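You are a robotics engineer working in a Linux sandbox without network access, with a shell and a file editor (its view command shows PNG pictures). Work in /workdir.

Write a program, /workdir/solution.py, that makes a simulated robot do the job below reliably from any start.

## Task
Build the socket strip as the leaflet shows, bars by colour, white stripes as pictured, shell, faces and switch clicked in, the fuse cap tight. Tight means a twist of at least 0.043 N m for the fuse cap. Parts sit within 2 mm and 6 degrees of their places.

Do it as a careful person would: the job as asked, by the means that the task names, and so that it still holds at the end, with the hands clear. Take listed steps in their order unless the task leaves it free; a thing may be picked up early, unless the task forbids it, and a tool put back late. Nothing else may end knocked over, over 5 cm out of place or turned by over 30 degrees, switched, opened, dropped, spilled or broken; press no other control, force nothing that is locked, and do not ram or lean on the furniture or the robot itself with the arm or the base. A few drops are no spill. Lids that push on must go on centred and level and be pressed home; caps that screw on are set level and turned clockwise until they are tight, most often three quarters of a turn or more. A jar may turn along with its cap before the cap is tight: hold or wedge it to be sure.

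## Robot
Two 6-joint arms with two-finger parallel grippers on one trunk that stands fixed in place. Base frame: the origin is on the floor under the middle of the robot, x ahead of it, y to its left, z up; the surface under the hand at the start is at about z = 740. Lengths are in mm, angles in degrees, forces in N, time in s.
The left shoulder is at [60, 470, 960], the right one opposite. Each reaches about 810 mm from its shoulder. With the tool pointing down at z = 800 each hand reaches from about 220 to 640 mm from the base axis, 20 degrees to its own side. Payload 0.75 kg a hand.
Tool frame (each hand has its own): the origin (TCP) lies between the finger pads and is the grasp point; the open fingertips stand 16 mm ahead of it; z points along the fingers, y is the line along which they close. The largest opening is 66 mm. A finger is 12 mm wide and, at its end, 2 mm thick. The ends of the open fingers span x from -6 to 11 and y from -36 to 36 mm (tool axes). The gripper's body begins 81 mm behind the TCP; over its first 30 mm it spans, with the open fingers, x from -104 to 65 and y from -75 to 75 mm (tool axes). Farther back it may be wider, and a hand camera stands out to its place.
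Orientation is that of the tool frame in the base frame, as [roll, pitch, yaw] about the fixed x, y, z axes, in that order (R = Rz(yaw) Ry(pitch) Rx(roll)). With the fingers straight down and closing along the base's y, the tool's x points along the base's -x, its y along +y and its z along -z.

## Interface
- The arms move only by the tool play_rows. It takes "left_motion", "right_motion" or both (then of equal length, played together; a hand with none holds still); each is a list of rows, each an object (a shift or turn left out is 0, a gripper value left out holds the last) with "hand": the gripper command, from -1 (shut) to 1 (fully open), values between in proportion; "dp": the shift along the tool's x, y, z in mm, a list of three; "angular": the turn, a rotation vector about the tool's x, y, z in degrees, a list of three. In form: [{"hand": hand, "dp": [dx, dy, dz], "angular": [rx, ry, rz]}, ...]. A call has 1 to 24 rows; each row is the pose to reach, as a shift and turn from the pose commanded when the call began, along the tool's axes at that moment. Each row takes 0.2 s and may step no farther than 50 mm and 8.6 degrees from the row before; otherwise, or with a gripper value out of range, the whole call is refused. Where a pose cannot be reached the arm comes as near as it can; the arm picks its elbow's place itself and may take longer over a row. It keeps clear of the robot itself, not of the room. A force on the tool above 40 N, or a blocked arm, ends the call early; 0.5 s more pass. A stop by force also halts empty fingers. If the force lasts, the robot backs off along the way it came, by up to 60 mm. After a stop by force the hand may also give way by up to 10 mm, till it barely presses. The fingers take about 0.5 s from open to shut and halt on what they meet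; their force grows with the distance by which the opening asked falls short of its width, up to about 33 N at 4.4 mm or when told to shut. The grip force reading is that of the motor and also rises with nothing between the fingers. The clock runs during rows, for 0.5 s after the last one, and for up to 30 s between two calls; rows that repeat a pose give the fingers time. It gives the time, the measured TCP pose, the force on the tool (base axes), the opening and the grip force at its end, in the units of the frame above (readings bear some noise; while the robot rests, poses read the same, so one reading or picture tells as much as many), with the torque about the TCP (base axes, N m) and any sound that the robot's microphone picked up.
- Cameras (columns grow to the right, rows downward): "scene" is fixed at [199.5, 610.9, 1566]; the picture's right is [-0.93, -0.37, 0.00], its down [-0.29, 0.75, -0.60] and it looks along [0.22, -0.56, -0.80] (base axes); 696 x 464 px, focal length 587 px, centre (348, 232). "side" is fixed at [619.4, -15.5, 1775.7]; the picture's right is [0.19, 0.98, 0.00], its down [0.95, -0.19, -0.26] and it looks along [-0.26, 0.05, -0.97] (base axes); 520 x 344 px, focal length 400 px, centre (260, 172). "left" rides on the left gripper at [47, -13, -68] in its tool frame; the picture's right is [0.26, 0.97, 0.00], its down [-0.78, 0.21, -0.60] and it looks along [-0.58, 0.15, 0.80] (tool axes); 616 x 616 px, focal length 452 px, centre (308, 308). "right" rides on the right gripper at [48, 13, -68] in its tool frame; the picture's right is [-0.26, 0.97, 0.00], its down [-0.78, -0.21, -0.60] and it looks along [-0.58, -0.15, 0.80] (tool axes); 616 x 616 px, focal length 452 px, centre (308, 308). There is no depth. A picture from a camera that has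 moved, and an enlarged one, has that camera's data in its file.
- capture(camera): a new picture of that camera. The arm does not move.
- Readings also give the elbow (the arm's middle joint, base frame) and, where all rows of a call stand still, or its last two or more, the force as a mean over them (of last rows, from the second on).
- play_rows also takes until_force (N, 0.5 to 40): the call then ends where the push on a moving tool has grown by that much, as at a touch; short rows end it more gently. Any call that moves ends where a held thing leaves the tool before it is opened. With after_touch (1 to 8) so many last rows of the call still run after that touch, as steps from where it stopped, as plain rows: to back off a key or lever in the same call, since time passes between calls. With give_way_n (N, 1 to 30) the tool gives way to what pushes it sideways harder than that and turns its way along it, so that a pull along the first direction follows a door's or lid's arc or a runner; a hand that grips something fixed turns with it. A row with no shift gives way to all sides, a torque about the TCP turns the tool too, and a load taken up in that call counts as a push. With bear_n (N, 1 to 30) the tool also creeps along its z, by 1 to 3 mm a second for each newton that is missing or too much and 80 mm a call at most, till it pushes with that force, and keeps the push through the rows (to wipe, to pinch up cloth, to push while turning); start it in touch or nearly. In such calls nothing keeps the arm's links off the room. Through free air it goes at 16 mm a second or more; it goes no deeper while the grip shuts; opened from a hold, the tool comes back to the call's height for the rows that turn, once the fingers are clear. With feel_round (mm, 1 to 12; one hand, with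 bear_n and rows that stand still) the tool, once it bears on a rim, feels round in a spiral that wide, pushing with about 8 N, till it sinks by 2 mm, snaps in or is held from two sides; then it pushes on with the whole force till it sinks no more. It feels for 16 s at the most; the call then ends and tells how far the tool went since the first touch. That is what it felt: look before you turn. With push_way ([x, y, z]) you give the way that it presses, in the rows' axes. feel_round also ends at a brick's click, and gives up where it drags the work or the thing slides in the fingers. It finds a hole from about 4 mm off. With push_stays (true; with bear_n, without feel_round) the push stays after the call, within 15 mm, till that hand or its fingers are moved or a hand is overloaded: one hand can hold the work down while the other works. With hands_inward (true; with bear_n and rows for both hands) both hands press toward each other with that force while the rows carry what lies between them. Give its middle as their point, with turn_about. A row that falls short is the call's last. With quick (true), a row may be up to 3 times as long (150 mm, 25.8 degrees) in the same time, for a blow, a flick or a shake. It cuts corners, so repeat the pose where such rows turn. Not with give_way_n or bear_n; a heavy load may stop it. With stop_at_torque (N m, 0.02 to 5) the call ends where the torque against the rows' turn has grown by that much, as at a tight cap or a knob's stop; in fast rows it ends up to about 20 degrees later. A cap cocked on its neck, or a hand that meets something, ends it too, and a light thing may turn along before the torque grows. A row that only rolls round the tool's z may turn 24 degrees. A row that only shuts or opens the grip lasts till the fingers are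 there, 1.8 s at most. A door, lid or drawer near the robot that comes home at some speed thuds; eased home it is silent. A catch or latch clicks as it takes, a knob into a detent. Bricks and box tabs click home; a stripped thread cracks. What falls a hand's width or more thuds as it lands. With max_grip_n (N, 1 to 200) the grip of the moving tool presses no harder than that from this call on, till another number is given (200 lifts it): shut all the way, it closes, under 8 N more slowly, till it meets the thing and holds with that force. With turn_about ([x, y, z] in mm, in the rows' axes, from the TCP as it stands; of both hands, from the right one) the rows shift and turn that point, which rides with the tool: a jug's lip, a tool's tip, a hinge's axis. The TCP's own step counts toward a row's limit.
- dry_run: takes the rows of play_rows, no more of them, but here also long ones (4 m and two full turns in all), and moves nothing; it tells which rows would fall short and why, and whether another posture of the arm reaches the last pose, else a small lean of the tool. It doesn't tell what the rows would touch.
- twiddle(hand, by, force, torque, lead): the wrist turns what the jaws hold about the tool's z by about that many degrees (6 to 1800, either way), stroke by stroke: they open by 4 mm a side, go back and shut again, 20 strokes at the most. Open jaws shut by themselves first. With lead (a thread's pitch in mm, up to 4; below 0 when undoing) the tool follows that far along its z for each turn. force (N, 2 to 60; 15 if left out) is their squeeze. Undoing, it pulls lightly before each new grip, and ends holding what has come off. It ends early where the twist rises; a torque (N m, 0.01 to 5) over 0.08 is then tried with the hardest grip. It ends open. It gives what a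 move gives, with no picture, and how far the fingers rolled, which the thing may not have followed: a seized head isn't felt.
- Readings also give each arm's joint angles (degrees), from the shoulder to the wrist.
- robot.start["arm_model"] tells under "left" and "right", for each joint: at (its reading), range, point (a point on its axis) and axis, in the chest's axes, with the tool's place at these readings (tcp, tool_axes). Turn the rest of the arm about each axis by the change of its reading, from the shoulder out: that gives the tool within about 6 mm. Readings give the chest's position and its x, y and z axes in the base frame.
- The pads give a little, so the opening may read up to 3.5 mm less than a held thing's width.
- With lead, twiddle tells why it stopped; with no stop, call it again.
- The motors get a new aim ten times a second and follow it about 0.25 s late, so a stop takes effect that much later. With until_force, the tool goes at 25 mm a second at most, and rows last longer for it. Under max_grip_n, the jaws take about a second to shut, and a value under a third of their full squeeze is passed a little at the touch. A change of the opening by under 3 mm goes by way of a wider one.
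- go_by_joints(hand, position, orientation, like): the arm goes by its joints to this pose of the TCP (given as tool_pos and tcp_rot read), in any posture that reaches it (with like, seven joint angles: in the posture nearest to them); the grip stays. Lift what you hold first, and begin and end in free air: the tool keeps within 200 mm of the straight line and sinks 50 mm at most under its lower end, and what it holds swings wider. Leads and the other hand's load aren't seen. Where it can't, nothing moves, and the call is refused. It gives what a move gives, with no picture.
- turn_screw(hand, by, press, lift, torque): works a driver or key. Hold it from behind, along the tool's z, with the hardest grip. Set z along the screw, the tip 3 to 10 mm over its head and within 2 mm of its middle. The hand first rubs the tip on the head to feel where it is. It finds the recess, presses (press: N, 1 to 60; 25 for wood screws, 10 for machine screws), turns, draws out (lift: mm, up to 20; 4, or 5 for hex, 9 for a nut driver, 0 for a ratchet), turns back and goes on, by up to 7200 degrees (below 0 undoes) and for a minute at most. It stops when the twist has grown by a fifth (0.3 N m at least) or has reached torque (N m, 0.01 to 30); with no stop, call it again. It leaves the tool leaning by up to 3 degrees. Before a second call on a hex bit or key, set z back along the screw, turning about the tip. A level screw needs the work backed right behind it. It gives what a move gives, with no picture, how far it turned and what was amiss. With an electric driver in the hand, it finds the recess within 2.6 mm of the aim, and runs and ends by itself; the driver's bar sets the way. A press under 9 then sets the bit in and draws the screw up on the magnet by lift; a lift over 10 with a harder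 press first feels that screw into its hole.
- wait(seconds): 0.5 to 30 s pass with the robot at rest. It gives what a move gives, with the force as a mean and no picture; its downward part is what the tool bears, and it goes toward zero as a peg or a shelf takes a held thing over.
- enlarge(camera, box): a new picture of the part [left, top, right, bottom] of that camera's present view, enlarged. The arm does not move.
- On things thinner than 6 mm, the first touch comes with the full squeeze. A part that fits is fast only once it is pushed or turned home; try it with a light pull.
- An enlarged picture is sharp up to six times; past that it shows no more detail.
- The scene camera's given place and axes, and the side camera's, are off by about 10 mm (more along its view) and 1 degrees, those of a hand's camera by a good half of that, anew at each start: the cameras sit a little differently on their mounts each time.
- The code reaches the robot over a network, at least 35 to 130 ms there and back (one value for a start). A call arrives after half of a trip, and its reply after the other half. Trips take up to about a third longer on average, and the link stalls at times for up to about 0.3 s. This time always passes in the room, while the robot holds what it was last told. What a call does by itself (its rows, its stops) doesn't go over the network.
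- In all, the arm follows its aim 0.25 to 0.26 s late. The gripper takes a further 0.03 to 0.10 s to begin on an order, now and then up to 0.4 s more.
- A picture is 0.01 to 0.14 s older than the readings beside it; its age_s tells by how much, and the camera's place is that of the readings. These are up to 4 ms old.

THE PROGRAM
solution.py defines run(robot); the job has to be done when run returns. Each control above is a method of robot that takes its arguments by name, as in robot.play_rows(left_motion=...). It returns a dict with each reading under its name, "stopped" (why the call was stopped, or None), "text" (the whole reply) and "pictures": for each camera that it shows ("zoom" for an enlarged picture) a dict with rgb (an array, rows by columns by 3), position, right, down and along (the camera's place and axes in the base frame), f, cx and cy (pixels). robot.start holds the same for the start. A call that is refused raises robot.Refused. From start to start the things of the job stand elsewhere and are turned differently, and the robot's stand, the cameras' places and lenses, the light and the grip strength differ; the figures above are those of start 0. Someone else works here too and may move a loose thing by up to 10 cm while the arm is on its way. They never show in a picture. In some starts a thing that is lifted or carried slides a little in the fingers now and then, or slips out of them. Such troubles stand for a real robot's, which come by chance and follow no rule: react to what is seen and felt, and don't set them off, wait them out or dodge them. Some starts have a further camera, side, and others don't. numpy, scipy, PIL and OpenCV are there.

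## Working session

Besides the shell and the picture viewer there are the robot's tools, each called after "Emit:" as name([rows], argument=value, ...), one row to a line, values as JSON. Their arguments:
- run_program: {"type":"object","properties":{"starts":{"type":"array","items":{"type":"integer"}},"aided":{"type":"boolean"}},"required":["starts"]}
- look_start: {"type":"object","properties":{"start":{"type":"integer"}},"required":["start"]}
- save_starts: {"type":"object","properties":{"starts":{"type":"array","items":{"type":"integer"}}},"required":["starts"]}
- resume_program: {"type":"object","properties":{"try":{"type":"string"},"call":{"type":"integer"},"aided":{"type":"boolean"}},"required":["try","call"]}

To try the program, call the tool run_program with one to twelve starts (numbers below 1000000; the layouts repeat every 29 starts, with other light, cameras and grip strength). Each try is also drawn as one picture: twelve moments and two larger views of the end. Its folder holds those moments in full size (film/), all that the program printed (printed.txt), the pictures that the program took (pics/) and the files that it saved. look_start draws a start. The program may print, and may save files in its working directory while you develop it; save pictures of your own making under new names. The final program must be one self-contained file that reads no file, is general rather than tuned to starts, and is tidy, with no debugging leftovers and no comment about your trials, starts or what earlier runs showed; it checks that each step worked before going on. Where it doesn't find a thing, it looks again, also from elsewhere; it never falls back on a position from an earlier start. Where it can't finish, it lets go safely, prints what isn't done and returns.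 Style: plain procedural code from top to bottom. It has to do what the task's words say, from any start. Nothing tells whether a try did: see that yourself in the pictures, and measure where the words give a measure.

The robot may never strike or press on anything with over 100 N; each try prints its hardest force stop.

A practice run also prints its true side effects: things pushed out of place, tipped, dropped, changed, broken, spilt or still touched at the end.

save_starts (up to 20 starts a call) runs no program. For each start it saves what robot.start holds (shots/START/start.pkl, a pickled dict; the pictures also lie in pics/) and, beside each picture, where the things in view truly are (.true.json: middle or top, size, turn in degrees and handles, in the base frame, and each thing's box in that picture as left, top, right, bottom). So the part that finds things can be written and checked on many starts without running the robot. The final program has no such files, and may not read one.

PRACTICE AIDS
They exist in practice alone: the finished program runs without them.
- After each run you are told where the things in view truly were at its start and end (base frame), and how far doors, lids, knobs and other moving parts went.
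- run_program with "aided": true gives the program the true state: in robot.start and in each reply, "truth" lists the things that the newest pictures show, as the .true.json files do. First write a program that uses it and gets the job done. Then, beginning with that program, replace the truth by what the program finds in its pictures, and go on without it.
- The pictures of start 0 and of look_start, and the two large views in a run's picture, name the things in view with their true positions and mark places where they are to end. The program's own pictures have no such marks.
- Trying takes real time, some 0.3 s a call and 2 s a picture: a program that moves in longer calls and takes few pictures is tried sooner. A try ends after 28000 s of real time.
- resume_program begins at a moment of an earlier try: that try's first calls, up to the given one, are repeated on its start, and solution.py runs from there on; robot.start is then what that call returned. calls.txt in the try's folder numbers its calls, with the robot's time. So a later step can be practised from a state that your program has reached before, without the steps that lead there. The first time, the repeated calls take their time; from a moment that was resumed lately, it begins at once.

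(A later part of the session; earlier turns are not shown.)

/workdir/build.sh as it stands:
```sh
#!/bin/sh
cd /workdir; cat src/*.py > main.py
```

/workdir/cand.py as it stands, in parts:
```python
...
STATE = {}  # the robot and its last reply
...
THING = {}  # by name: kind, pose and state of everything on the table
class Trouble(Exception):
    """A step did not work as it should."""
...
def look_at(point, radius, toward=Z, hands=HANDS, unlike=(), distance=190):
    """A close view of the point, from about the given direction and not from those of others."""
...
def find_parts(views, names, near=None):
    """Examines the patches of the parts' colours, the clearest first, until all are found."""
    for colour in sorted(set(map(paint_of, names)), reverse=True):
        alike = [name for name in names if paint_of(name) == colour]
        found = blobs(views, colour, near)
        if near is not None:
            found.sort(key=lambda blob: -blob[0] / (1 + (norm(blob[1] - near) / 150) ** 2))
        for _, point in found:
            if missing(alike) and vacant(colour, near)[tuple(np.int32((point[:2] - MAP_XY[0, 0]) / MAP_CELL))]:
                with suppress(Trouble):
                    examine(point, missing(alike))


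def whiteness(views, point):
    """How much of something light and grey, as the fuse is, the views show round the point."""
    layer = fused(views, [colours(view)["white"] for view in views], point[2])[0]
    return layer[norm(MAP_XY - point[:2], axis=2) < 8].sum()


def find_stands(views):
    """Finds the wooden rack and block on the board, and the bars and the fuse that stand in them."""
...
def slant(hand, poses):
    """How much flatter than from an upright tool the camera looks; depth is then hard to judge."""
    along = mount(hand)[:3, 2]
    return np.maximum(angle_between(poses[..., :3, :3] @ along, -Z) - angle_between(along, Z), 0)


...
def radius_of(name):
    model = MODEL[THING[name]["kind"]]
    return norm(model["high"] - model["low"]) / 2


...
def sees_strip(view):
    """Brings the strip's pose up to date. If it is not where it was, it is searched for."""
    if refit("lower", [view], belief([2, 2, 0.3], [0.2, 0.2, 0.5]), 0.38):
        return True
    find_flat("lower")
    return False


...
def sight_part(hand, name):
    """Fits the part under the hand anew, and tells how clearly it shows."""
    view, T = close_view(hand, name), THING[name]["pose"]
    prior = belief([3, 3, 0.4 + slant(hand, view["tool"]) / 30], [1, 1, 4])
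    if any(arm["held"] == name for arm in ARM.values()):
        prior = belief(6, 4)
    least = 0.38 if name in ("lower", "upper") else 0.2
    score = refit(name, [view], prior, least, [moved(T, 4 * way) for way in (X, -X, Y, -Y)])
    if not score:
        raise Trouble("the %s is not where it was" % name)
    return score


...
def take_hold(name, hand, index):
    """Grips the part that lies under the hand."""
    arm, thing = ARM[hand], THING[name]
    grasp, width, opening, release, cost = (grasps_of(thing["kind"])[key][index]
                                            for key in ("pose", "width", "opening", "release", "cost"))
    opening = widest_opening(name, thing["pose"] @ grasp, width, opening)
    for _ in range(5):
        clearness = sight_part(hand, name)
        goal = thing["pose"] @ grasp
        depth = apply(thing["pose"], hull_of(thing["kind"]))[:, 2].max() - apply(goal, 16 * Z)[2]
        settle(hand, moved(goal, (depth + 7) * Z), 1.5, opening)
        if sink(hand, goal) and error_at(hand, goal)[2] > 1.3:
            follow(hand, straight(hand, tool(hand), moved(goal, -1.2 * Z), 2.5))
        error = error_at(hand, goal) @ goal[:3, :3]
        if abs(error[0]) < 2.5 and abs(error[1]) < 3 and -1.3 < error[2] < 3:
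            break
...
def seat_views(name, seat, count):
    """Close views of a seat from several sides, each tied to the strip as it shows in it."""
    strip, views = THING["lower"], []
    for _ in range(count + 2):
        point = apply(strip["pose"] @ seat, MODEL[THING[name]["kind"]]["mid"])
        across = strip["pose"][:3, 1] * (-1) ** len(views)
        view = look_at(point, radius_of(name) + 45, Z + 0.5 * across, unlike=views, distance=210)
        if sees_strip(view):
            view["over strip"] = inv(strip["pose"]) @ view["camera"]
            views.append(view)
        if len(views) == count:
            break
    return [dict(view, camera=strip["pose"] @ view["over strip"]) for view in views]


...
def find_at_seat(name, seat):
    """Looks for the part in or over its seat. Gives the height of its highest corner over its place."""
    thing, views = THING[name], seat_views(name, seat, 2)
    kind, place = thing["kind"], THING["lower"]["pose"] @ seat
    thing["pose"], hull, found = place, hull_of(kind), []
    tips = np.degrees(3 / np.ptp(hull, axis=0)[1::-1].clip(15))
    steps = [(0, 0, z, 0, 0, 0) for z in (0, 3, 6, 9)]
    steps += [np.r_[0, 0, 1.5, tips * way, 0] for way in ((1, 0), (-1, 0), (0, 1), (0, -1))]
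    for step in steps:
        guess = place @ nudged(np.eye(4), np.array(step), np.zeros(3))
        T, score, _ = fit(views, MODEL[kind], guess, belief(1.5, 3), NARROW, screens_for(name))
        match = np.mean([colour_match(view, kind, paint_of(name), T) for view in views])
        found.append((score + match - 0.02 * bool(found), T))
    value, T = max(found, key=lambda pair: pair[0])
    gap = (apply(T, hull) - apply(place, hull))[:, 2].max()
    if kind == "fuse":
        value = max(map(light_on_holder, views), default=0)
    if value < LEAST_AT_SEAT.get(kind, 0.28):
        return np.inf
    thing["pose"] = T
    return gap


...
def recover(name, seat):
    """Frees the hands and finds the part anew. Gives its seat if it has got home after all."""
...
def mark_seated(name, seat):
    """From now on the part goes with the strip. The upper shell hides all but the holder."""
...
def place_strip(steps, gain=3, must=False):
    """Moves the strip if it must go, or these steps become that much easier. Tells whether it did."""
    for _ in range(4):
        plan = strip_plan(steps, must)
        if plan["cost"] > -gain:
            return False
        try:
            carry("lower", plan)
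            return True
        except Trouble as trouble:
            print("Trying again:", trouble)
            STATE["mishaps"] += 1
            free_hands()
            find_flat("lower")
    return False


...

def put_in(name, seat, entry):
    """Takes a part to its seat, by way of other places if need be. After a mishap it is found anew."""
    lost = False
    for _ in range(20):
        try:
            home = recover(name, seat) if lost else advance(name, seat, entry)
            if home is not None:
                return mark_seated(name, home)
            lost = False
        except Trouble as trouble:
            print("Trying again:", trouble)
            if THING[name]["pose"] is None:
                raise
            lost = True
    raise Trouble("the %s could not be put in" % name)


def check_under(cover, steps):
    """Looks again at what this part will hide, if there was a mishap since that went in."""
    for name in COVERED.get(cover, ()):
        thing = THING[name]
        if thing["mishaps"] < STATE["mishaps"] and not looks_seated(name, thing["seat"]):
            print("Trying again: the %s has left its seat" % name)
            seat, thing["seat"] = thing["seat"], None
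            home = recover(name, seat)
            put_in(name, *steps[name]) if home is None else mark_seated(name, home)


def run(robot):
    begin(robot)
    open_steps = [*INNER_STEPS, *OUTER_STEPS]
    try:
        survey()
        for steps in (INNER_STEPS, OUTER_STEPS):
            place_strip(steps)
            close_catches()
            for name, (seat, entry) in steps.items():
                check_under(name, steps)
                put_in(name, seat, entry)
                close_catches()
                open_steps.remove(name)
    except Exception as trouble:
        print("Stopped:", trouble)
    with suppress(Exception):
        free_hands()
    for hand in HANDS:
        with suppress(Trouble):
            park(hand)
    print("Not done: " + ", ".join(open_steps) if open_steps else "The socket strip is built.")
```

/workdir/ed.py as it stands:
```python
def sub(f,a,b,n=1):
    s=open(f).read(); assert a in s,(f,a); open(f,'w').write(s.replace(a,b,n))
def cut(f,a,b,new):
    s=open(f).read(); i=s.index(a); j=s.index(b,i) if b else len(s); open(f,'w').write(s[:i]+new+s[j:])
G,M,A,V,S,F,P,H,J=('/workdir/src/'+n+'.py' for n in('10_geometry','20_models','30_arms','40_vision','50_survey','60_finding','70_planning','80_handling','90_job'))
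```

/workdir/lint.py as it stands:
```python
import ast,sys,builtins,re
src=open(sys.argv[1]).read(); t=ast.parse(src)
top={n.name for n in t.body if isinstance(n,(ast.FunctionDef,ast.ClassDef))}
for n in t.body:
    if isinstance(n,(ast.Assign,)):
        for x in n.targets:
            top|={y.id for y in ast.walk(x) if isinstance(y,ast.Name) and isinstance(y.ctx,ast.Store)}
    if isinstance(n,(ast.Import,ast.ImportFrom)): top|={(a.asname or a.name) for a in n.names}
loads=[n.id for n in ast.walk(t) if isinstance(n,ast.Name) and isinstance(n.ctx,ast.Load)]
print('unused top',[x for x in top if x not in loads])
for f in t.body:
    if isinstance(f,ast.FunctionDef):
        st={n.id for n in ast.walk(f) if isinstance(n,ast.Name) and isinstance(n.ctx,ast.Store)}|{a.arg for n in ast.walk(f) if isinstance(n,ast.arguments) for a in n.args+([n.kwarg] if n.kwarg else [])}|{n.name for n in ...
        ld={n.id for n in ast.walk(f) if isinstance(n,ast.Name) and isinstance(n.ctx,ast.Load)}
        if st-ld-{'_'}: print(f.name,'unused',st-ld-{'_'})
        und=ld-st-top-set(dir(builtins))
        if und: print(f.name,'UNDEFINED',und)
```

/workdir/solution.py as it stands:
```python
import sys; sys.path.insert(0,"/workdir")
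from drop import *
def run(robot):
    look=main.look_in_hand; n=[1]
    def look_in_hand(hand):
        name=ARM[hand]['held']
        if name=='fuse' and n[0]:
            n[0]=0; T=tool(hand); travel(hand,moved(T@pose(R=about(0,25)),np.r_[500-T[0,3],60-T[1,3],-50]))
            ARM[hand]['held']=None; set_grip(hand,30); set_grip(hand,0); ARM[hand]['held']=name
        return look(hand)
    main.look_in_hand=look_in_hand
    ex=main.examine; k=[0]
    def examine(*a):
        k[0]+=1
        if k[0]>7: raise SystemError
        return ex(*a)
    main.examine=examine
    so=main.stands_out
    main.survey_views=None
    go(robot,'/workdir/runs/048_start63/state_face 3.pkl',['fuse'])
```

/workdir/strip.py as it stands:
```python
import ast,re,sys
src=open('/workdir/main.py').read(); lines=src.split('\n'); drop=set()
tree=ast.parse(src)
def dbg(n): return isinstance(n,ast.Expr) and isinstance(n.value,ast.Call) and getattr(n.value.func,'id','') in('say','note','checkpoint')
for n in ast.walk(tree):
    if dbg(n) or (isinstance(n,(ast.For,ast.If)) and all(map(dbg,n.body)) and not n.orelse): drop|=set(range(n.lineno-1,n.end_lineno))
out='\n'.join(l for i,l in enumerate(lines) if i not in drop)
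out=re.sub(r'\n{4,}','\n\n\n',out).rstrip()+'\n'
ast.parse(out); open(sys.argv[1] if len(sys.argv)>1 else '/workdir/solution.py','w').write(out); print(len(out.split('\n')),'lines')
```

View /workdir/v/a.png

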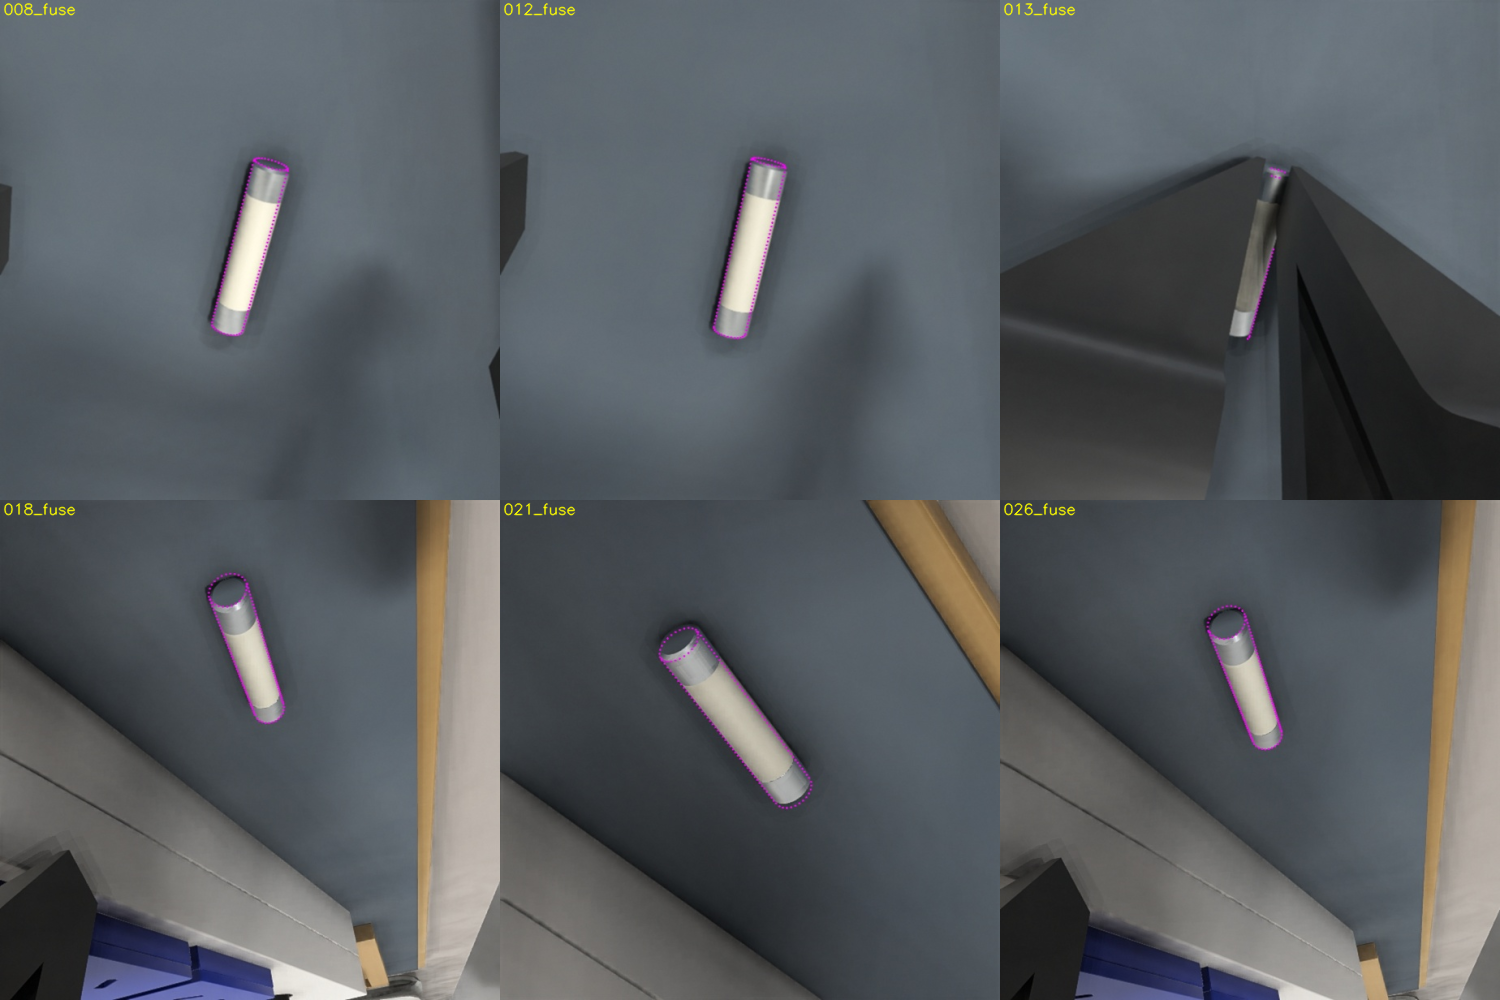

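```bash
cd /workdir && cat > e1.py <<'E'
from ed import *
sub(H,'''0.4 + slant(hand, view["tool"]) / 30], [1, 1, 4])''','''0.4 + (name != "fuse") * slant(hand, view["tool"]) / 30], [1, 1, 4])''')
sub(H,'''    for _ in range(5):
        clearness = sight_part(hand, name)''','''    for _ in range(7):
        clearness = sight_part(hand, name)''')
sub(H,'''        view = look_at(point, radius_of(name) + 45, Z + 0.5 * across, unlike=views, distance=210)
        if sees_strip(view):
            view["over strip"] = inv(strip["pose"]) @ view["camera"]
            views.append(view)
        if len(views) == count:
            break
''','''        with suppress(Trouble):
            view = look_at(point, radius_of(name) + 45, Z + 0.5 * across, unlike=views + poor, distance=210)
            poor.append(view)
            if sees_strip(view):
                view["over strip"] = inv(strip["pose"]) @ view["camera"]
                views.append(poor.pop())
        if len(views) == count:
            break
    if not views:
        raise Trouble("the seat of the %s is not to be seen" % name)
''')
sub(H,'''    strip, views = THING["lower"], []
    for _ in range(count + 2):''','''    strip, views, poor = THING["lower"], [], []
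    for _ in range(count + 3):''')
sub(H,'max(map(light_on_holder, views), default=0)','max(map(light_on_holder, views))')
sub(J,'''        except Trouble as trouble:
            print("Trying again:", trouble)
            STATE["mishaps"] += 1''','''        except Exception as trouble:
            print("Trying again:", trouble)
            say(__import__("traceback").format_exc() * (not isinstance(trouble, Trouble)))
            STATE["mishaps"] += 1''')
sub(J,'''def put_in(name, seat, entry):
    """Takes a part to its seat, by way of other places if need be. After a mishap it is found anew."""
    lost = False
''','''def put_in(name, seat, entry, lost=False):
    """Takes a part to its seat, by way of other places if need be. After a mishap it is found anew."""
''')
sub(J,'''            seat, thing["seat"] = thing["seat"], None
            home = recover(name, seat)
            put_in(name, *steps[name]) if home is None else mark_seated(name, home)
''','''            thing["seat"] = None
            put_in(name, *steps[name], lost=True)
''')
E
python e1.py && ./build.sh && printf 'import sys; sys.path.insert(0,"/workdir")\nfrom x import *\n' > solution.py && python strip.py cand.py && python lint.py cand.py; awk 'length>120' cand.py
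```

```text
2572 lines
unused top ['run']
```

Emit:
run_program(starts=[109,110,113,115,92,95,145,117])

```text
start 109: the program did not end by itself; ended at 471 s after 232 calls; force stops 0; side effects: none; picture: runs/054_start109/film.png
truly, at the start (base frame, mm): lower shell middle [509.0, 20.0, 762.0], turned -90.0 degrees; brown contact bar middle [359.0, 237.0, 764.0], turned -90.0 degrees; green contact bar middle [394.0, 237.0, 764.0], turned -90.0 degrees; blue contact bar middle [429.0, 237.0, 764.0], turned -90.0 degrees; power inlet middle [296.0, 73.0, 752.0], turned 161.0 degrees; fuse holder middle [631.0, 49.0, 773.0], turned 2.0 degrees; ceramic fuse middle [357.0, -150.0, 769.0], turned -90.0 degrees; safety shutter middle [335.0, -16.0, 757.0], turned 68.0 degrees; safety shutter middle [290.0, -239.0, 746.0], turned -36.0 degrees; safety shutter middle [442.0, -156.0, 757.0], turned -79.0 degrees; upper shell middle [414.0, 20.0, 762.0], turned -90.0 degrees; switch button middle [461.0, -308.0, 752.0], turned -48.0 degrees; fuse cap middle [388.0, -313.0, 747.0], turned 137.0 degrees; socket face middle [499.0, -160.0, 758.0], turned -90.0 degrees; socket face middle [553.0, -319.0, 753.0], turned 118.0 degrees; socket face middle [620.0, -198.0, 758.0], turned 170.0 degrees
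truly, at the end (base frame, mm): lower shell middle [506.0, 180.0, 762.0], turned -90.0 degrees; brown contact bar middle [491.0, 134.0, 765.0], turned -90.0 degrees; green contact bar middle [506.0, 135.0, 765.0], turned 90.0 degrees; blue contact bar middle [520.0, 134.0, 765.0], turned -90.0 degrees; power inlet middle [507.0, 299.0, 766.0], turned -90.0 degrees; fuse holder middle [631.0, 49.0, 773.0], turned 2.0 degrees; safety shutter middle [335.0, -16.0, 757.0], turned 68.0 degrees; safety shutter middle [290.0, -239.0, 746.0], turned -36.0 degrees; safety shutter middle [442.0, -156.0, 757.0], turned -79.0 degrees; upper shell middle [414.0, 20.0, 762.0], turned -90.0 degrees; switch button middle [461.0, -308.0, 752.0], turned -48.0 degrees; fuse cap middle [388.0, -313.0, 747.0], turned 137.0 degrees; socket face middle [499.0, -160.0, 758.0], turned -90.0 degrees; socket face middle [553.0, -319.0, 753.0], turned 118.0 degrees; socket face middle [620.0, -198.0, 758.0], turned 170.0 degrees; card tray left front ear middle [350.0, -450.0, 741.0], turned to 0.0 degrees (shut 90.0, open 0.0)
truly, parts that move: card tray left front ear turns from 90 (shut) to 0 (open) degrees: 0 at the start, 0 to 0 on the way, 0 at the end

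start 110: the program ran to its end; ended at 1273 s after 717 calls; force stops 0; side effects: none; picture: runs/054_start110/film.png
truly, at the start (base frame, mm): lower shell middle [509.0, 70.0, 762.0], turned -90.0 degrees; brown contact bar middle [359.0, 287.0, 764.0], turned -90.0 degrees; green contact bar middle [394.0, 287.0, 764.0], turned -90.0 degrees; blue contact bar middle [429.0, 287.0, 764.0], turned -90.0 degrees; power inlet middle [627.0, 154.0, 763.0], turned -42.0 degrees; fuse holder middle [298.0, 312.0, 762.0], turned 53.0 degrees; ceramic fuse middle [357.0, -100.0, 769.0], turned -90.0 degrees; safety shutter middle [627.0, -98.0, 757.0], turned 140.0 degrees; safety shutter middle [354.0, 60.0, 757.0], turned 135.0 degrees; safety shutter middle [361.0, -203.0, 757.0], turned 143.0 degrees; upper shell middle [414.0, 70.0, 762.0], turned -90.0 degrees; switch button middle [299.0, -272.0, 752.0], turned 151.0 degrees; fuse cap middle [300.0, -225.0, 747.0], turned -100.0 degrees; socket face middle [496.0, -100.0, 758.0], turned -2.0 degrees; socket face middle [505.0, -187.0, 758.0], turned -4.0 degrees; socket face middle [584.0, -152.0, 758.0], turned -90.0 degrees
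truly, at the end (base frame, mm): lower shell middle [425.0, -104.0, 762.0], turned -90.0 degrees; brown contact bar middle [411.0, -150.0, 765.0], turned -90.0 degrees; green contact bar middle [425.0, -149.0, 765.0], turned 90.0 degrees; blue contact bar middle [439.0, -150.0, 765.0], turned -90.0 degrees; power inlet middle [426.0, 15.0, 766.0], turned -90.0 degrees; fuse holder middle [426.0, -22.0, 776.0], turned -4.0 degrees; ceramic fuse middle [425.0, -23.0, 793.0], turned -96.0 degrees; safety shutter middle [425.0, -99.0, 788.0], turned -90.0 degrees; safety shutter middle [424.0, -199.0, 788.0], turned -91.0 degrees; safety shutter middle [425.0, -149.0, 788.0], turned -90.0 degrees; upper shell middle [425.0, -104.0, 780.0], turned -90.0 degrees; switch button middle [425.0, -52.0, 792.0], turned 127.0 degrees; fuse cap middle [426.0, -22.0, 807.0], turned -173.0 degrees; socket face middle [424.0, -199.0, 793.0], turned -90.0 degrees; socket face middle [425.0, -149.0, 793.0], turned -91.0 degrees; socket face middle [425.0, -99.0, 793.0], turned -90.0 degrees
The socket strip is built.

start 113: the program ran to its end; ended at 1531 s after 866 calls; force stops 0; side effects: none; picture: runs/054_start113/film.png
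truly, at the start (base frame, mm): lower shell middle [509.0, 70.0, 762.0], turned -90.0 degrees; brown contact bar middle [359.0, 287.0, 764.0], turned -90.0 degrees; green contact bar middle [394.0, 287.0, 764.0], turned -90.0 degrees; blue contact bar middle [429.0, 287.0, 764.0], turned -90.0 degrees; power inlet middle [575.0, 274.0, 763.0], turned -25.0 degrees; fuse holder middle [635.0, -35.0, 773.0], turned -7.0 degrees; ceramic fuse middle [357.0, -100.0, 769.0], turned -90.0 degrees; safety shutter middle [351.0, 143.0, 757.0], turned 115.0 degrees; safety shutter middle [509.0, -259.0, 752.0], turned 148.0 degrees; safety shutter middle [348.0, -65.0, 757.0], turned 66.0 degrees; upper shell middle [414.0, 70.0, 762.0], turned -90.0 degrees; switch button middle [417.0, -126.0, 763.0], turned -145.0 degrees; fuse cap middle [298.0, -207.0, 747.0], turned 9.0 degrees; socket face middle [499.0, -110.0, 758.0], turned -90.0 degrees; socket face middle [499.0, -195.0, 758.0], turned -90.0 degrees; socket face middle [584.0, -152.0, 758.0], turned -90.0 degrees
truly, at the end (base frame, mm): lower shell middle [428.0, 51.0, 762.0], turned -89.0 degrees; brown contact bar middle [415.0, 6.0, 765.0], turned -89.0 degrees; green contact bar middle [428.0, 6.0, 765.0], turned -89.0 degrees; blue contact bar middle [443.0, 6.0, 765.0], turned -89.0 degrees; power inlet middle [426.0, 170.0, 766.0], turned -90.0 degrees; fuse holder middle [427.0, 133.0, 776.0], turned -93.0 degrees; ceramic fuse middle [426.0, 133.0, 793.0], turned -151.0 degrees; safety shutter middle [428.0, -43.0, 788.0], turned 91.0 degrees; safety shutter middle [428.0, 56.0, 788.0], turned -90.0 degrees; upper shell middle [428.0, 51.0, 780.0], turned -89.0 degrees; switch button middle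 [427.0, 103.0, 792.0], turned -75.0 degrees; fuse cap middle [427.0, 133.0, 807.0], turned 72.0 degrees; socket face middle [429.0, -44.0, 793.0], turned -89.0 degrees; socket face middle [428.0, 6.0, 793.0], turned -90.0 degrees; socket face middle [428.0, 56.0, 793.0], turned -89.0 degrees; card tray left front ear middle [350.0, -400.0, 741.0], turned to 0.0 degrees (shut 90.0, open 0.0)
truly, parts that move: card tray left inner wall turns from 90 (shut) to 0 (open) degrees: 0 at the start, 0 to 0 on the way, 0 at the end; card tray left front ear turns from 90 (shut) to 0 (open) degrees: 0 at the start, 0 to 0 on the way, 0 at the end
The socket strip is built.

start 115: the program ran to its end; ended at 1392 s after 820 calls; force stops 0; side effects: none; picture: runs/054_start115/film.png
truly, at the start (base frame, mm): lower shell middle [509.0, 20.0, 762.0], turned -90.0 degrees; brown contact bar middle [359.0, 237.0, 764.0], turned -90.0 degrees; green contact bar middle [394.0, 237.0, 764.0], turned -90.0 degrees; blue contact bar middle [429.0, 237.0, 764.0], turned -90.0 degrees; power inlet middle [618.0, 61.0, 763.0], turned 47.0 degrees; fuse holder middle [292.0, 215.0, 762.0], turned 7.0 degrees; ceramic fuse middle [357.0, -150.0, 769.0], turned -90.0 degrees; safety shutter middle [473.0, -383.0, 749.0], turned 43.0 degrees; safety shutter middle [578.0, -313.0, 751.0], turned -125.0 degrees; safety shutter middle [308.0, -49.0, 753.0], turned -113.0 degrees; upper shell middle [414.0, 20.0, 762.0], turned -90.0 degrees; switch button middle [532.0, -220.0, 763.0], turned 34.0 degrees; fuse cap middle [299.0, -292.0, 747.0], turned -171.0 degrees; socket face middle [521.0, -151.0, 758.0], turned 81.0 degrees; socket face middle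 [480.0, -281.0, 758.0], turned 165.0 degrees; socket face middle [625.0, -223.0, 758.0], turned 7.0 degrees
truly, at the end (base frame, mm): lower shell middle [412.0, -98.0, 762.0], turned -76.0 degrees; brown contact bar middle [410.0, -145.0, 765.0], turned 104.0 degrees; green contact bar middle [424.0, -142.0, 765.0], turned 104.0 degrees; blue contact bar middle [437.0, -137.0, 765.0], turned 104.0 degrees; power inlet middle [383.0, 17.0, 766.0], turned -75.0 degrees; fuse holder middle [392.0, -18.0, 776.0], turned 11.0 degrees; ceramic fuse middle [392.0, -19.0, 793.0], turned 140.0 degrees; safety shutter middle [423.0, -141.0, 788.0], turned -76.0 degrees; safety shutter middle [411.0, -93.0, 788.0], turned -76.0 degrees; upper shell middle [412.0, -98.0, 780.0], turned -76.0 degrees; switch button middle [399.0, -47.0, 792.0], turned -80.0 degrees; fuse cap middle [392.0, -18.0, 807.0], turned 140.0 degrees; socket face middle [423.0, -141.0, 793.0], turned -76.0 degrees; socket face middle [411.0, -93.0, 793.0], turned -76.0 degrees; socket face middle [435.0, -190.0, 793.0], turned -76.0 degrees; card tray left front ear middle [354.0, -507.0, 741.0], turned to -0.0 degrees (shut 90.0, open 0.0)
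truly, parts that move: card tray left front ear turns from 90 (shut) to 0 (open) degrees: -0 at the start, -0 to -0 on the way, -0 at the end
The socket strip is built.

start 92: the program ran to its end; ended at 1717 s after 962 calls; force stops 0; side effects: none; picture: runs/054_start92/film.png
truly, at the start (base frame, mm): lower shell middle [509.0, 70.0, 762.0], turned -90.0 degrees; brown contact bar middle [359.0, 287.0, 764.0], turned -90.0 degrees; green contact bar middle [394.0, 287.0, 764.0], turned -90.0 degrees; blue contact bar middle [429.0, 287.0, 764.0], turned -90.0 degrees; power inlet middle [293.0, 231.0, 752.0], turned 113.0 degrees; fuse holder middle [464.0, 279.0, 773.0], turned -11.0 degrees; ceramic fuse middle [357.0, -100.0, 769.0], turned -90.0 degrees; safety shutter middle [585.0, -208.0, 757.0], turned 79.0 degrees; safety shutter middle [628.0, 16.0, 757.0], turned -46.0 degrees; safety shutter middle [293.0, -84.0, 746.0], turned -142.0 degrees; upper shell middle [405.0, 54.0, 762.0], turned 79.0 degrees; switch button middle [601.0, -53.0, 763.0], turned -160.0 degrees; fuse cap middle [376.0, -324.0, 747.0], turned 81.0 degrees; socket face middle [499.0, -110.0, 758.0], turned -90.0 degrees; socket face middle [463.0, -257.0, 754.0], turned -5.0 degrees; socket face middle [537.0, -196.0, 758.0], turned -180.0 degrees
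truly, at the end (base frame, mm): lower shell middle [390.0, 40.0, 762.0], turned -76.0 degrees; brown contact bar middle [388.0, -8.0, 765.0], turned -76.0 degrees; green contact bar middle [402.0, -3.0, 765.0], turned -76.0 degrees; blue contact bar middle [415.0, 0.0, 765.0], turned 104.0 degrees; power inlet middle [361.0, 155.0, 766.0], turned -75.0 degrees; fuse holder middle [370.0, 119.0, 776.0], turned -79.0 degrees; ceramic fuse middle [369.0, 119.0, 793.0], turned 131.0 degrees; safety shutter middle [402.0, -4.0, 788.0], turned 105.0 degrees; safety shutter middle [390.0, 44.0, 788.0], turned -76.0 degrees; safety shutter middle [414.0, -52.0, 788.0], turned -76.0 degrees; upper shell middle [390.0, 40.0, 780.0], turned -76.0 degrees; switch button middle [377.0, 90.0, 792.0], turned -159.0 degrees; fuse cap middle [370.0, 119.0, 807.0], turned 114.0 degrees; socket face middle [389.0, 44.0, 793.0], turned -76.0 degrees; socket face middle [414.0, -52.0, 793.0], turned -76.0 degrees; socket face middle [401.0, -4.0, 793.0], turned -75.0 degrees
The socket strip is built.

start 95: the program ran to its end; ended at 1676 s after 923 calls; force stops 0; side effects: none; picture: runs/054_start95/film.png
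truly, at the start (base frame, mm): lower shell middle [496.0, -35.0, 762.0], turned 85.0 degrees; brown contact bar middle [359.0, 187.0, 764.0], turned -90.0 degrees; green contact bar middle [394.0, 187.0, 764.0], turned -90.0 degrees; blue contact bar middle [429.0, 187.0, 764.0], turned -90.0 degrees; power inlet middle [588.0, 86.0, 763.0], turned 122.0 degrees; fuse holder middle [571.0, -40.0, 773.0], turned 74.0 degrees; ceramic fuse middle [357.0, -200.0, 769.0], turned -90.0 degrees; safety shutter middle [288.0, -227.0, 746.0], turned 156.0 degrees; safety shutter middle [658.0, -72.0, 746.0], turned -97.0 degrees; safety shutter middle [356.0, -48.0, 757.0], turned 8.0 degrees; upper shell middle [414.0, -30.0, 762.0], turned -90.0 degrees; switch button middle [413.0, -210.0, 763.0], turned 130.0 degrees; fuse cap middle [384.0, -268.0, 758.0], turned 87.0 degrees; socket face middle [499.0, -210.0, 758.0], turned -90.0 degrees; socket face middle [498.0, -372.0, 754.0], turned -37.0 degrees; socket face middle [573.0, -229.0, 758.0], turned -136.0 degrees
truly, at the end (base frame, mm): lower shell middle [433.0, -30.0, 762.0], turned 127.0 degrees; brown contact bar middle [417.0, 14.0, 765.0], turned -53.0 degrees; green contact bar middle [407.0, 6.0, 765.0], turned -53.0 degrees; blue contact bar middle [395.0, -2.0, 765.0], turned 127.0 degrees; power inlet middle [506.0, -125.0, 766.0], turned 127.0 degrees; fuse holder middle [483.0, -95.0, 776.0], turned -146.0 degrees; ceramic fuse middle [483.0, -96.0, 793.0], turned 31.0 degrees; safety shutter middle [376.0, 46.0, 788.0], turned 127.0 degrees; safety shutter middle [407.0, 6.0, 788.0], turned 127.0 degrees; upper shell middle [433.0, -30.0, 780.0], turned 127.0 degrees; switch button middle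 [465.0, -71.0, 792.0], turned 32.0 degrees; fuse cap middle [483.0, -95.0, 807.0], turned 179.0 degrees; socket face middle [406.0, 6.0, 793.0], turned 127.0 degrees; socket face middle [376.0, 46.0, 793.0], turned 127.0 degrees; socket face middle [436.0, -34.0, 793.0], turned 127.0 degrees; card tray left front ear middle [349.0, -501.0, 741.0], turned to -0.0 degrees (shut 90.0, open 0.0)
truly, parts that move: card tray left front ear turns from 90 (shut) to 0 (open) degrees: -0 at the start, -0 to -0 on the way, -0 at the end
The socket strip is built.

start 145: the program ran to its end; ended at 1438 s after 820 calls; force stops 0; side effects: none; picture: runs/054_start145/film.png
truly, at the start (base frame, mm): lower shell middle [509.0, 70.0, 762.0], turned -90.0 degrees; brown contact bar middle [359.0, 287.0, 764.0], turned -90.0 degrees; green contact bar middle [394.0, 287.0, 764.0], turned -90.0 degrees; blue contact bar middle [429.0, 287.0, 764.0], turned -90.0 degrees; power inlet middle [583.0, 297.0, 763.0], turned -90.0 degrees; fuse holder middle [297.0, 238.0, 762.0], turned -165.0 degrees; ceramic fuse middle [357.0, -100.0, 769.0], turned -90.0 degrees; safety shutter middle [540.0, -171.0, 757.0], turned -3.0 degrees; safety shutter middle [391.0, -98.0, 757.0], turned -166.0 degrees; safety shutter middle [299.0, -150.0, 746.0], turned 5.0 degrees; upper shell middle [414.0, 70.0, 762.0], turned -90.0 degrees; switch button middle [611.0, -73.0, 763.0], turned -140.0 degrees; fuse cap middle [317.0, -280.0, 747.0], turned -151.0 degrees; socket face middle [499.0, -110.0, 758.0], turned -90.0 degrees; socket face middle [536.0, -253.0, 756.0], turned 47.0 degrees; socket face middle [635.0, -166.0, 758.0], turned -95.0 degrees
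truly, at the end (base frame, mm): lower shell middle [430.0, 52.0, 762.0], turned -135.0 degrees; brown contact bar middle [388.0, 30.0, 765.0], turned -135.0 degrees; green contact bar middle [399.0, 20.0, 765.0], turned 45.0 degrees; blue contact bar middle [408.0, 10.0, 765.0], turned -135.0 degrees; power inlet middle [513.0, 137.0, 766.0], turned -135.0 degrees; fuse holder middle [488.0, 110.0, 776.0], turned 132.0 degrees; safety shutter middle [434.0, 56.0, 788.0], turned 45.0 degrees; safety shutter middle [399.0, 21.0, 788.0], turned -135.0 degrees; safety shutter middle [363.0, -15.0, 788.0], turned 45.0 degrees; upper shell middle [430.0, 52.0, 780.0], turned -135.0 degrees; switch button middle [467.0, 89.0, 792.0], turned -177.0 degrees; fuse cap middle [488.0, 110.0, 807.0], turned -175.0 degrees; socket face middle [398.0, 20.0, 793.0], turned -135.0 degrees; socket face middle [363.0, -15.0, 793.0], turned -135.0 degrees; socket face middle [433.0, 56.0, 793.0], turned -135.0 degrees; card tray left front ear middle [340.0, -387.0, 741.0], turned to 0.0 degrees (shut 90.0, open 0.0)
truly, parts that move: card tray left front ear turns from 90 (shut) to 0 (open) degrees: 0 at the start, 0 to 0 on the way, 0 at the end
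The socket strip is built.

start 117: the program ran to its end; ended at 2280 s after 1195 calls; force stops 0; side effects: none; picture: runs/054_start117/film.png
truly, at the start (base frame, mm): lower shell middle [502.0, 67.0, 762.0], turned -89.0 degrees; brown contact bar middle [349.0, 282.0, 764.0], turned -89.0 degrees; green contact bar middle [384.0, 282.0, 764.0], turned -89.0 degrees; blue contact bar middle [419.0, 283.0, 764.0], turned -89.0 degrees; power inlet middle [563.0, 312.0, 763.0], turned 12.0 degrees; fuse holder middle [582.0, 222.0, 773.0], turned 130.0 degrees; ceramic fuse middle [352.0, -105.0, 769.0], turned -89.0 degrees; safety shutter middle [588.0, -6.0, 757.0], turned 110.0 degrees; safety shutter middle [353.0, 128.0, 757.0], turned -163.0 degrees; safety shutter middle [398.0, -312.0, 749.0], turned 100.0 degrees; upper shell middle [407.0, 65.0, 762.0], turned -89.0 degrees; switch button middle [650.0, -34.0, 752.0], turned -60.0 degrees; fuse cap middle [361.0, -267.0, 749.0], turned 2.0 degrees; socket face middle [494.0, -114.0, 758.0], turned -89.0 degrees; socket face middle [545.0, -209.0, 758.0], turned 65.0 degrees; socket face middle [643.0, -181.0, 756.0], turned -90.0 degrees
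truly, at the end (base frame, mm): lower shell middle [435.0, 18.0, 762.0], turned -103.0 degrees; brown contact bar middle [412.0, -23.0, 765.0], turned -103.0 degrees; green contact bar middle [426.0, -27.0, 765.0], turned -103.0 degrees; blue contact bar middle [440.0, -29.0, 765.0], turned -103.0 degrees; power inlet middle [462.0, 134.0, 766.0], turned -103.0 degrees; fuse holder middle [454.0, 98.0, 776.0], turned 77.0 degrees; ceramic fuse middle [454.0, 98.0, 793.0], turned 173.0 degrees; safety shutter middle [427.0, -27.0, 789.0], turned 77.0 degrees; upper shell middle [435.0, 18.0, 780.0], turned -103.0 degrees; switch button middle [650.0, -34.0, 752.0], turned -60.0 degrees; fuse cap middle [361.0, -267.0, 749.0], turned 2.0 degrees; socket face middle [437.0, 23.0, 793.0], turned -102.0 degrees; socket face middle [415.0, -75.0, 793.0], turned -103.0 degrees; socket face middle [426.0, -26.0, 793.0], turned -103.0 degrees; card tray left outer wall middle [367.0, -422.0, 742.0], turned to 0.0 degrees (shut 90.0, open 0.0); card tray left wall top middle [364.0, -385.0, 742.0], turned to -0.0 degrees (shut 90.0, open 0.0)
truly, parts that move: card tray left outer wall turns from 90 (shut) to 0 (open) degrees: 0 at the start, 0 to 0 on the way, 0 at the end; card tray left wall top turns from 90 (shut) to 0 (open) degrees: -0 at the start, -0 to -0 on the way, -0 at the end
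Not done: switch, cap
```

```bash
cd /workdir; tail -12 runs/054_start109/log.txt | cut -c1-200; tail -3 runs/054_start109/calls.txt; cat runs/054_start109/printed.txt | tail; ls runs/054_start109 | grep -v "^n[0-9]"; echo ======; sed -n '/dump fuse/,$p' runs/054_start117/log.txt | cut -c1-160 | grep -v '^$' | head -80
```

```text
   peck [0. 0. 0.] [-0.4  0.7 15.8] [0.1 0.1 1.3]
      on [-0.9  0.8 11.3] [-1.9  1.   0.2]
      on [0.6 0.7 7.1] [1.3 0.  0.8]
      on [-0.3  0.7  3.4] [ 0.2 -0.3  1.5]
      on [-0.1  1.1 -0. ] [-1.8  1.9  0.5]
  [46] sees_strip lower 0.62 [0.6 0.3 0.2] [ 0.2 -0.  -0.1] sd [0.1 0.1 0.5]
  [47] sees_strip lower 0.60 [-0.7 -0.1 -0.1] [-0.1 -0.   0.1] sd [0.2 0.1 0.5]
  [48] looks_seated inlet 0.52 [ 0.1  0.3 -0.3] [0.6 1.3 0.4] sd [1. 1. 1.]
  [49] looks_seated inlet 0.52 [ 0.1  0.3 -0.3] [0.6 1.3 0.4] sd [1. 1. 1.]
   gap [52. 47. 28. 22. 39. 46. 19. 20.] 0.2
dump inlet t 471.3
holder direct left 8.6 t 471.3
230 467.8 s enlarge
231 471.3 s play_rows
232 471.4 s enlarge
calls.txt
film
film.png
log.txt
pics
printed.txt
solution.py
state_blue bar.pkl
state_brown bar.pkl
state_green bar.pkl
state_inlet.pkl
state_survey.pkl
======
dump fuse t 1784.1
switch direct left inf t 1784.1
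strip plan 0.06209423393011093
Trying again: no grip takes the switch to its seat
examine switch 0.57 [653.7 -28.2 751.6] tilt 0.0 60.0
  [240] find_parts switch 0.57 [0. 0. 0.] [ 0. -0.  0.] sd [1. 1. 1.]
switch direct left inf t 1831.3
strip plan 0.06209423393011093
Trying again: no grip takes the switch to its seat
examine switch 0.52 [653.7 -28.3 752.2] tilt 0.0 -0.0
  [241] find_parts switch 0.52 [0. 0. 0.] [-0.  0.  0.] sd [1. 1. 1.]
switch direct left inf t 1885.6
strip plan 0.06209423393011093
Trying again: no grip takes the switch to its seat
examine switch 0.63 [654.2 -28.3 751.5] tilt 0.0 24.0
  [242] find_parts switch 0.63 [0. 0. 0.] [-0. -0.  0.] sd [1. 1. 1.]
switch direct left inf t 1934.7
strip plan 0.06209423393011093
Trying again: no grip takes the switch to its seat
examine switch 0.61 [654.1 -28.2 751.9] tilt 0.0 84.0
  [243] find_parts switch 0.61 [0. 0. 0.] [ 0. -0.  0.] sd [1. 1. 1.]
switch direct left inf t 1983.1
strip plan 0.06209423393011093
Trying again: no grip takes the switch to its seat
examine switch 0.54 [653.7 -28.  752.3] tilt 0.0 84.0
  [244] find_parts switch 0.54 [0. 0. 0.] [-0.  0.  0.] sd [1. 1. 1.]
switch direct left inf t 2032.2
strip plan 0.06209423393011093
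Trying again: no grip takes the switch to its seat
examine switch 0.61 [654.  -28.4 751.9] tilt 0.0 -24.0
  [245] find_parts switch 0.61 [0. 0. 0.] [-0.  0. -0.] sd [1. 1. 1.]
switch direct left inf t 2079.0
strip plan 0.06209423393011093
Trying again: no grip takes the switch to its seat
examine switch 0.62 [654.  -28.3 752.1] tilt 0.0 -156.0
  [246] find_parts switch 0.62 [0. 0. 0.] [0. 0. 0.] sd [1. 1. 1.]
switch direct left inf t 2128.1
strip plan 0.06209423393011093
Trying again: no grip takes the switch to its seat
examine switch 0.62 [654.5 -28.3 751.7] tilt 0.0 -0.0
  [247] find_parts switch 0.62 [0. 0. 0.] [-0. -0.  0.] sd [1. 1. 1.]
switch direct left inf t 2176.7
strip plan 0.06209423393011093
Trying again: no grip takes the switch to its seat
examine switch 0.62 [653.9 -28.4 751.9] tilt 0.0 -0.0
  [248] find_parts switch 0.62 [0. 0. 0.] [0. 0. 0.] sd [1. 1. 1.]
switch direct left inf t 2225.2
strip plan 0.06209423393011093
Trying again: no grip takes the switch to its seat
examine switch 0.64 [654.7 -28.5 751.7] tilt 0.0 -0.0
  [249] find_parts switch 0.64 [0. 0. 0.] [-0.  0.  0.] sd [1. 1. 1.]
Stopped: the switch could not be put in
Traceback (most recent call last):
  File "/workdir/main.py", line 2596, in run
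    put_in(name, seat, entry)
    ~~~~~~^^^^^^^^^^^^^^^^^^^
  File "/workdir/main.py", line 2572, in put_in
    raise Trouble("the %s could not be put in" % name)
main.Trouble: the switch could not be put in
Not done: switch, cap
```

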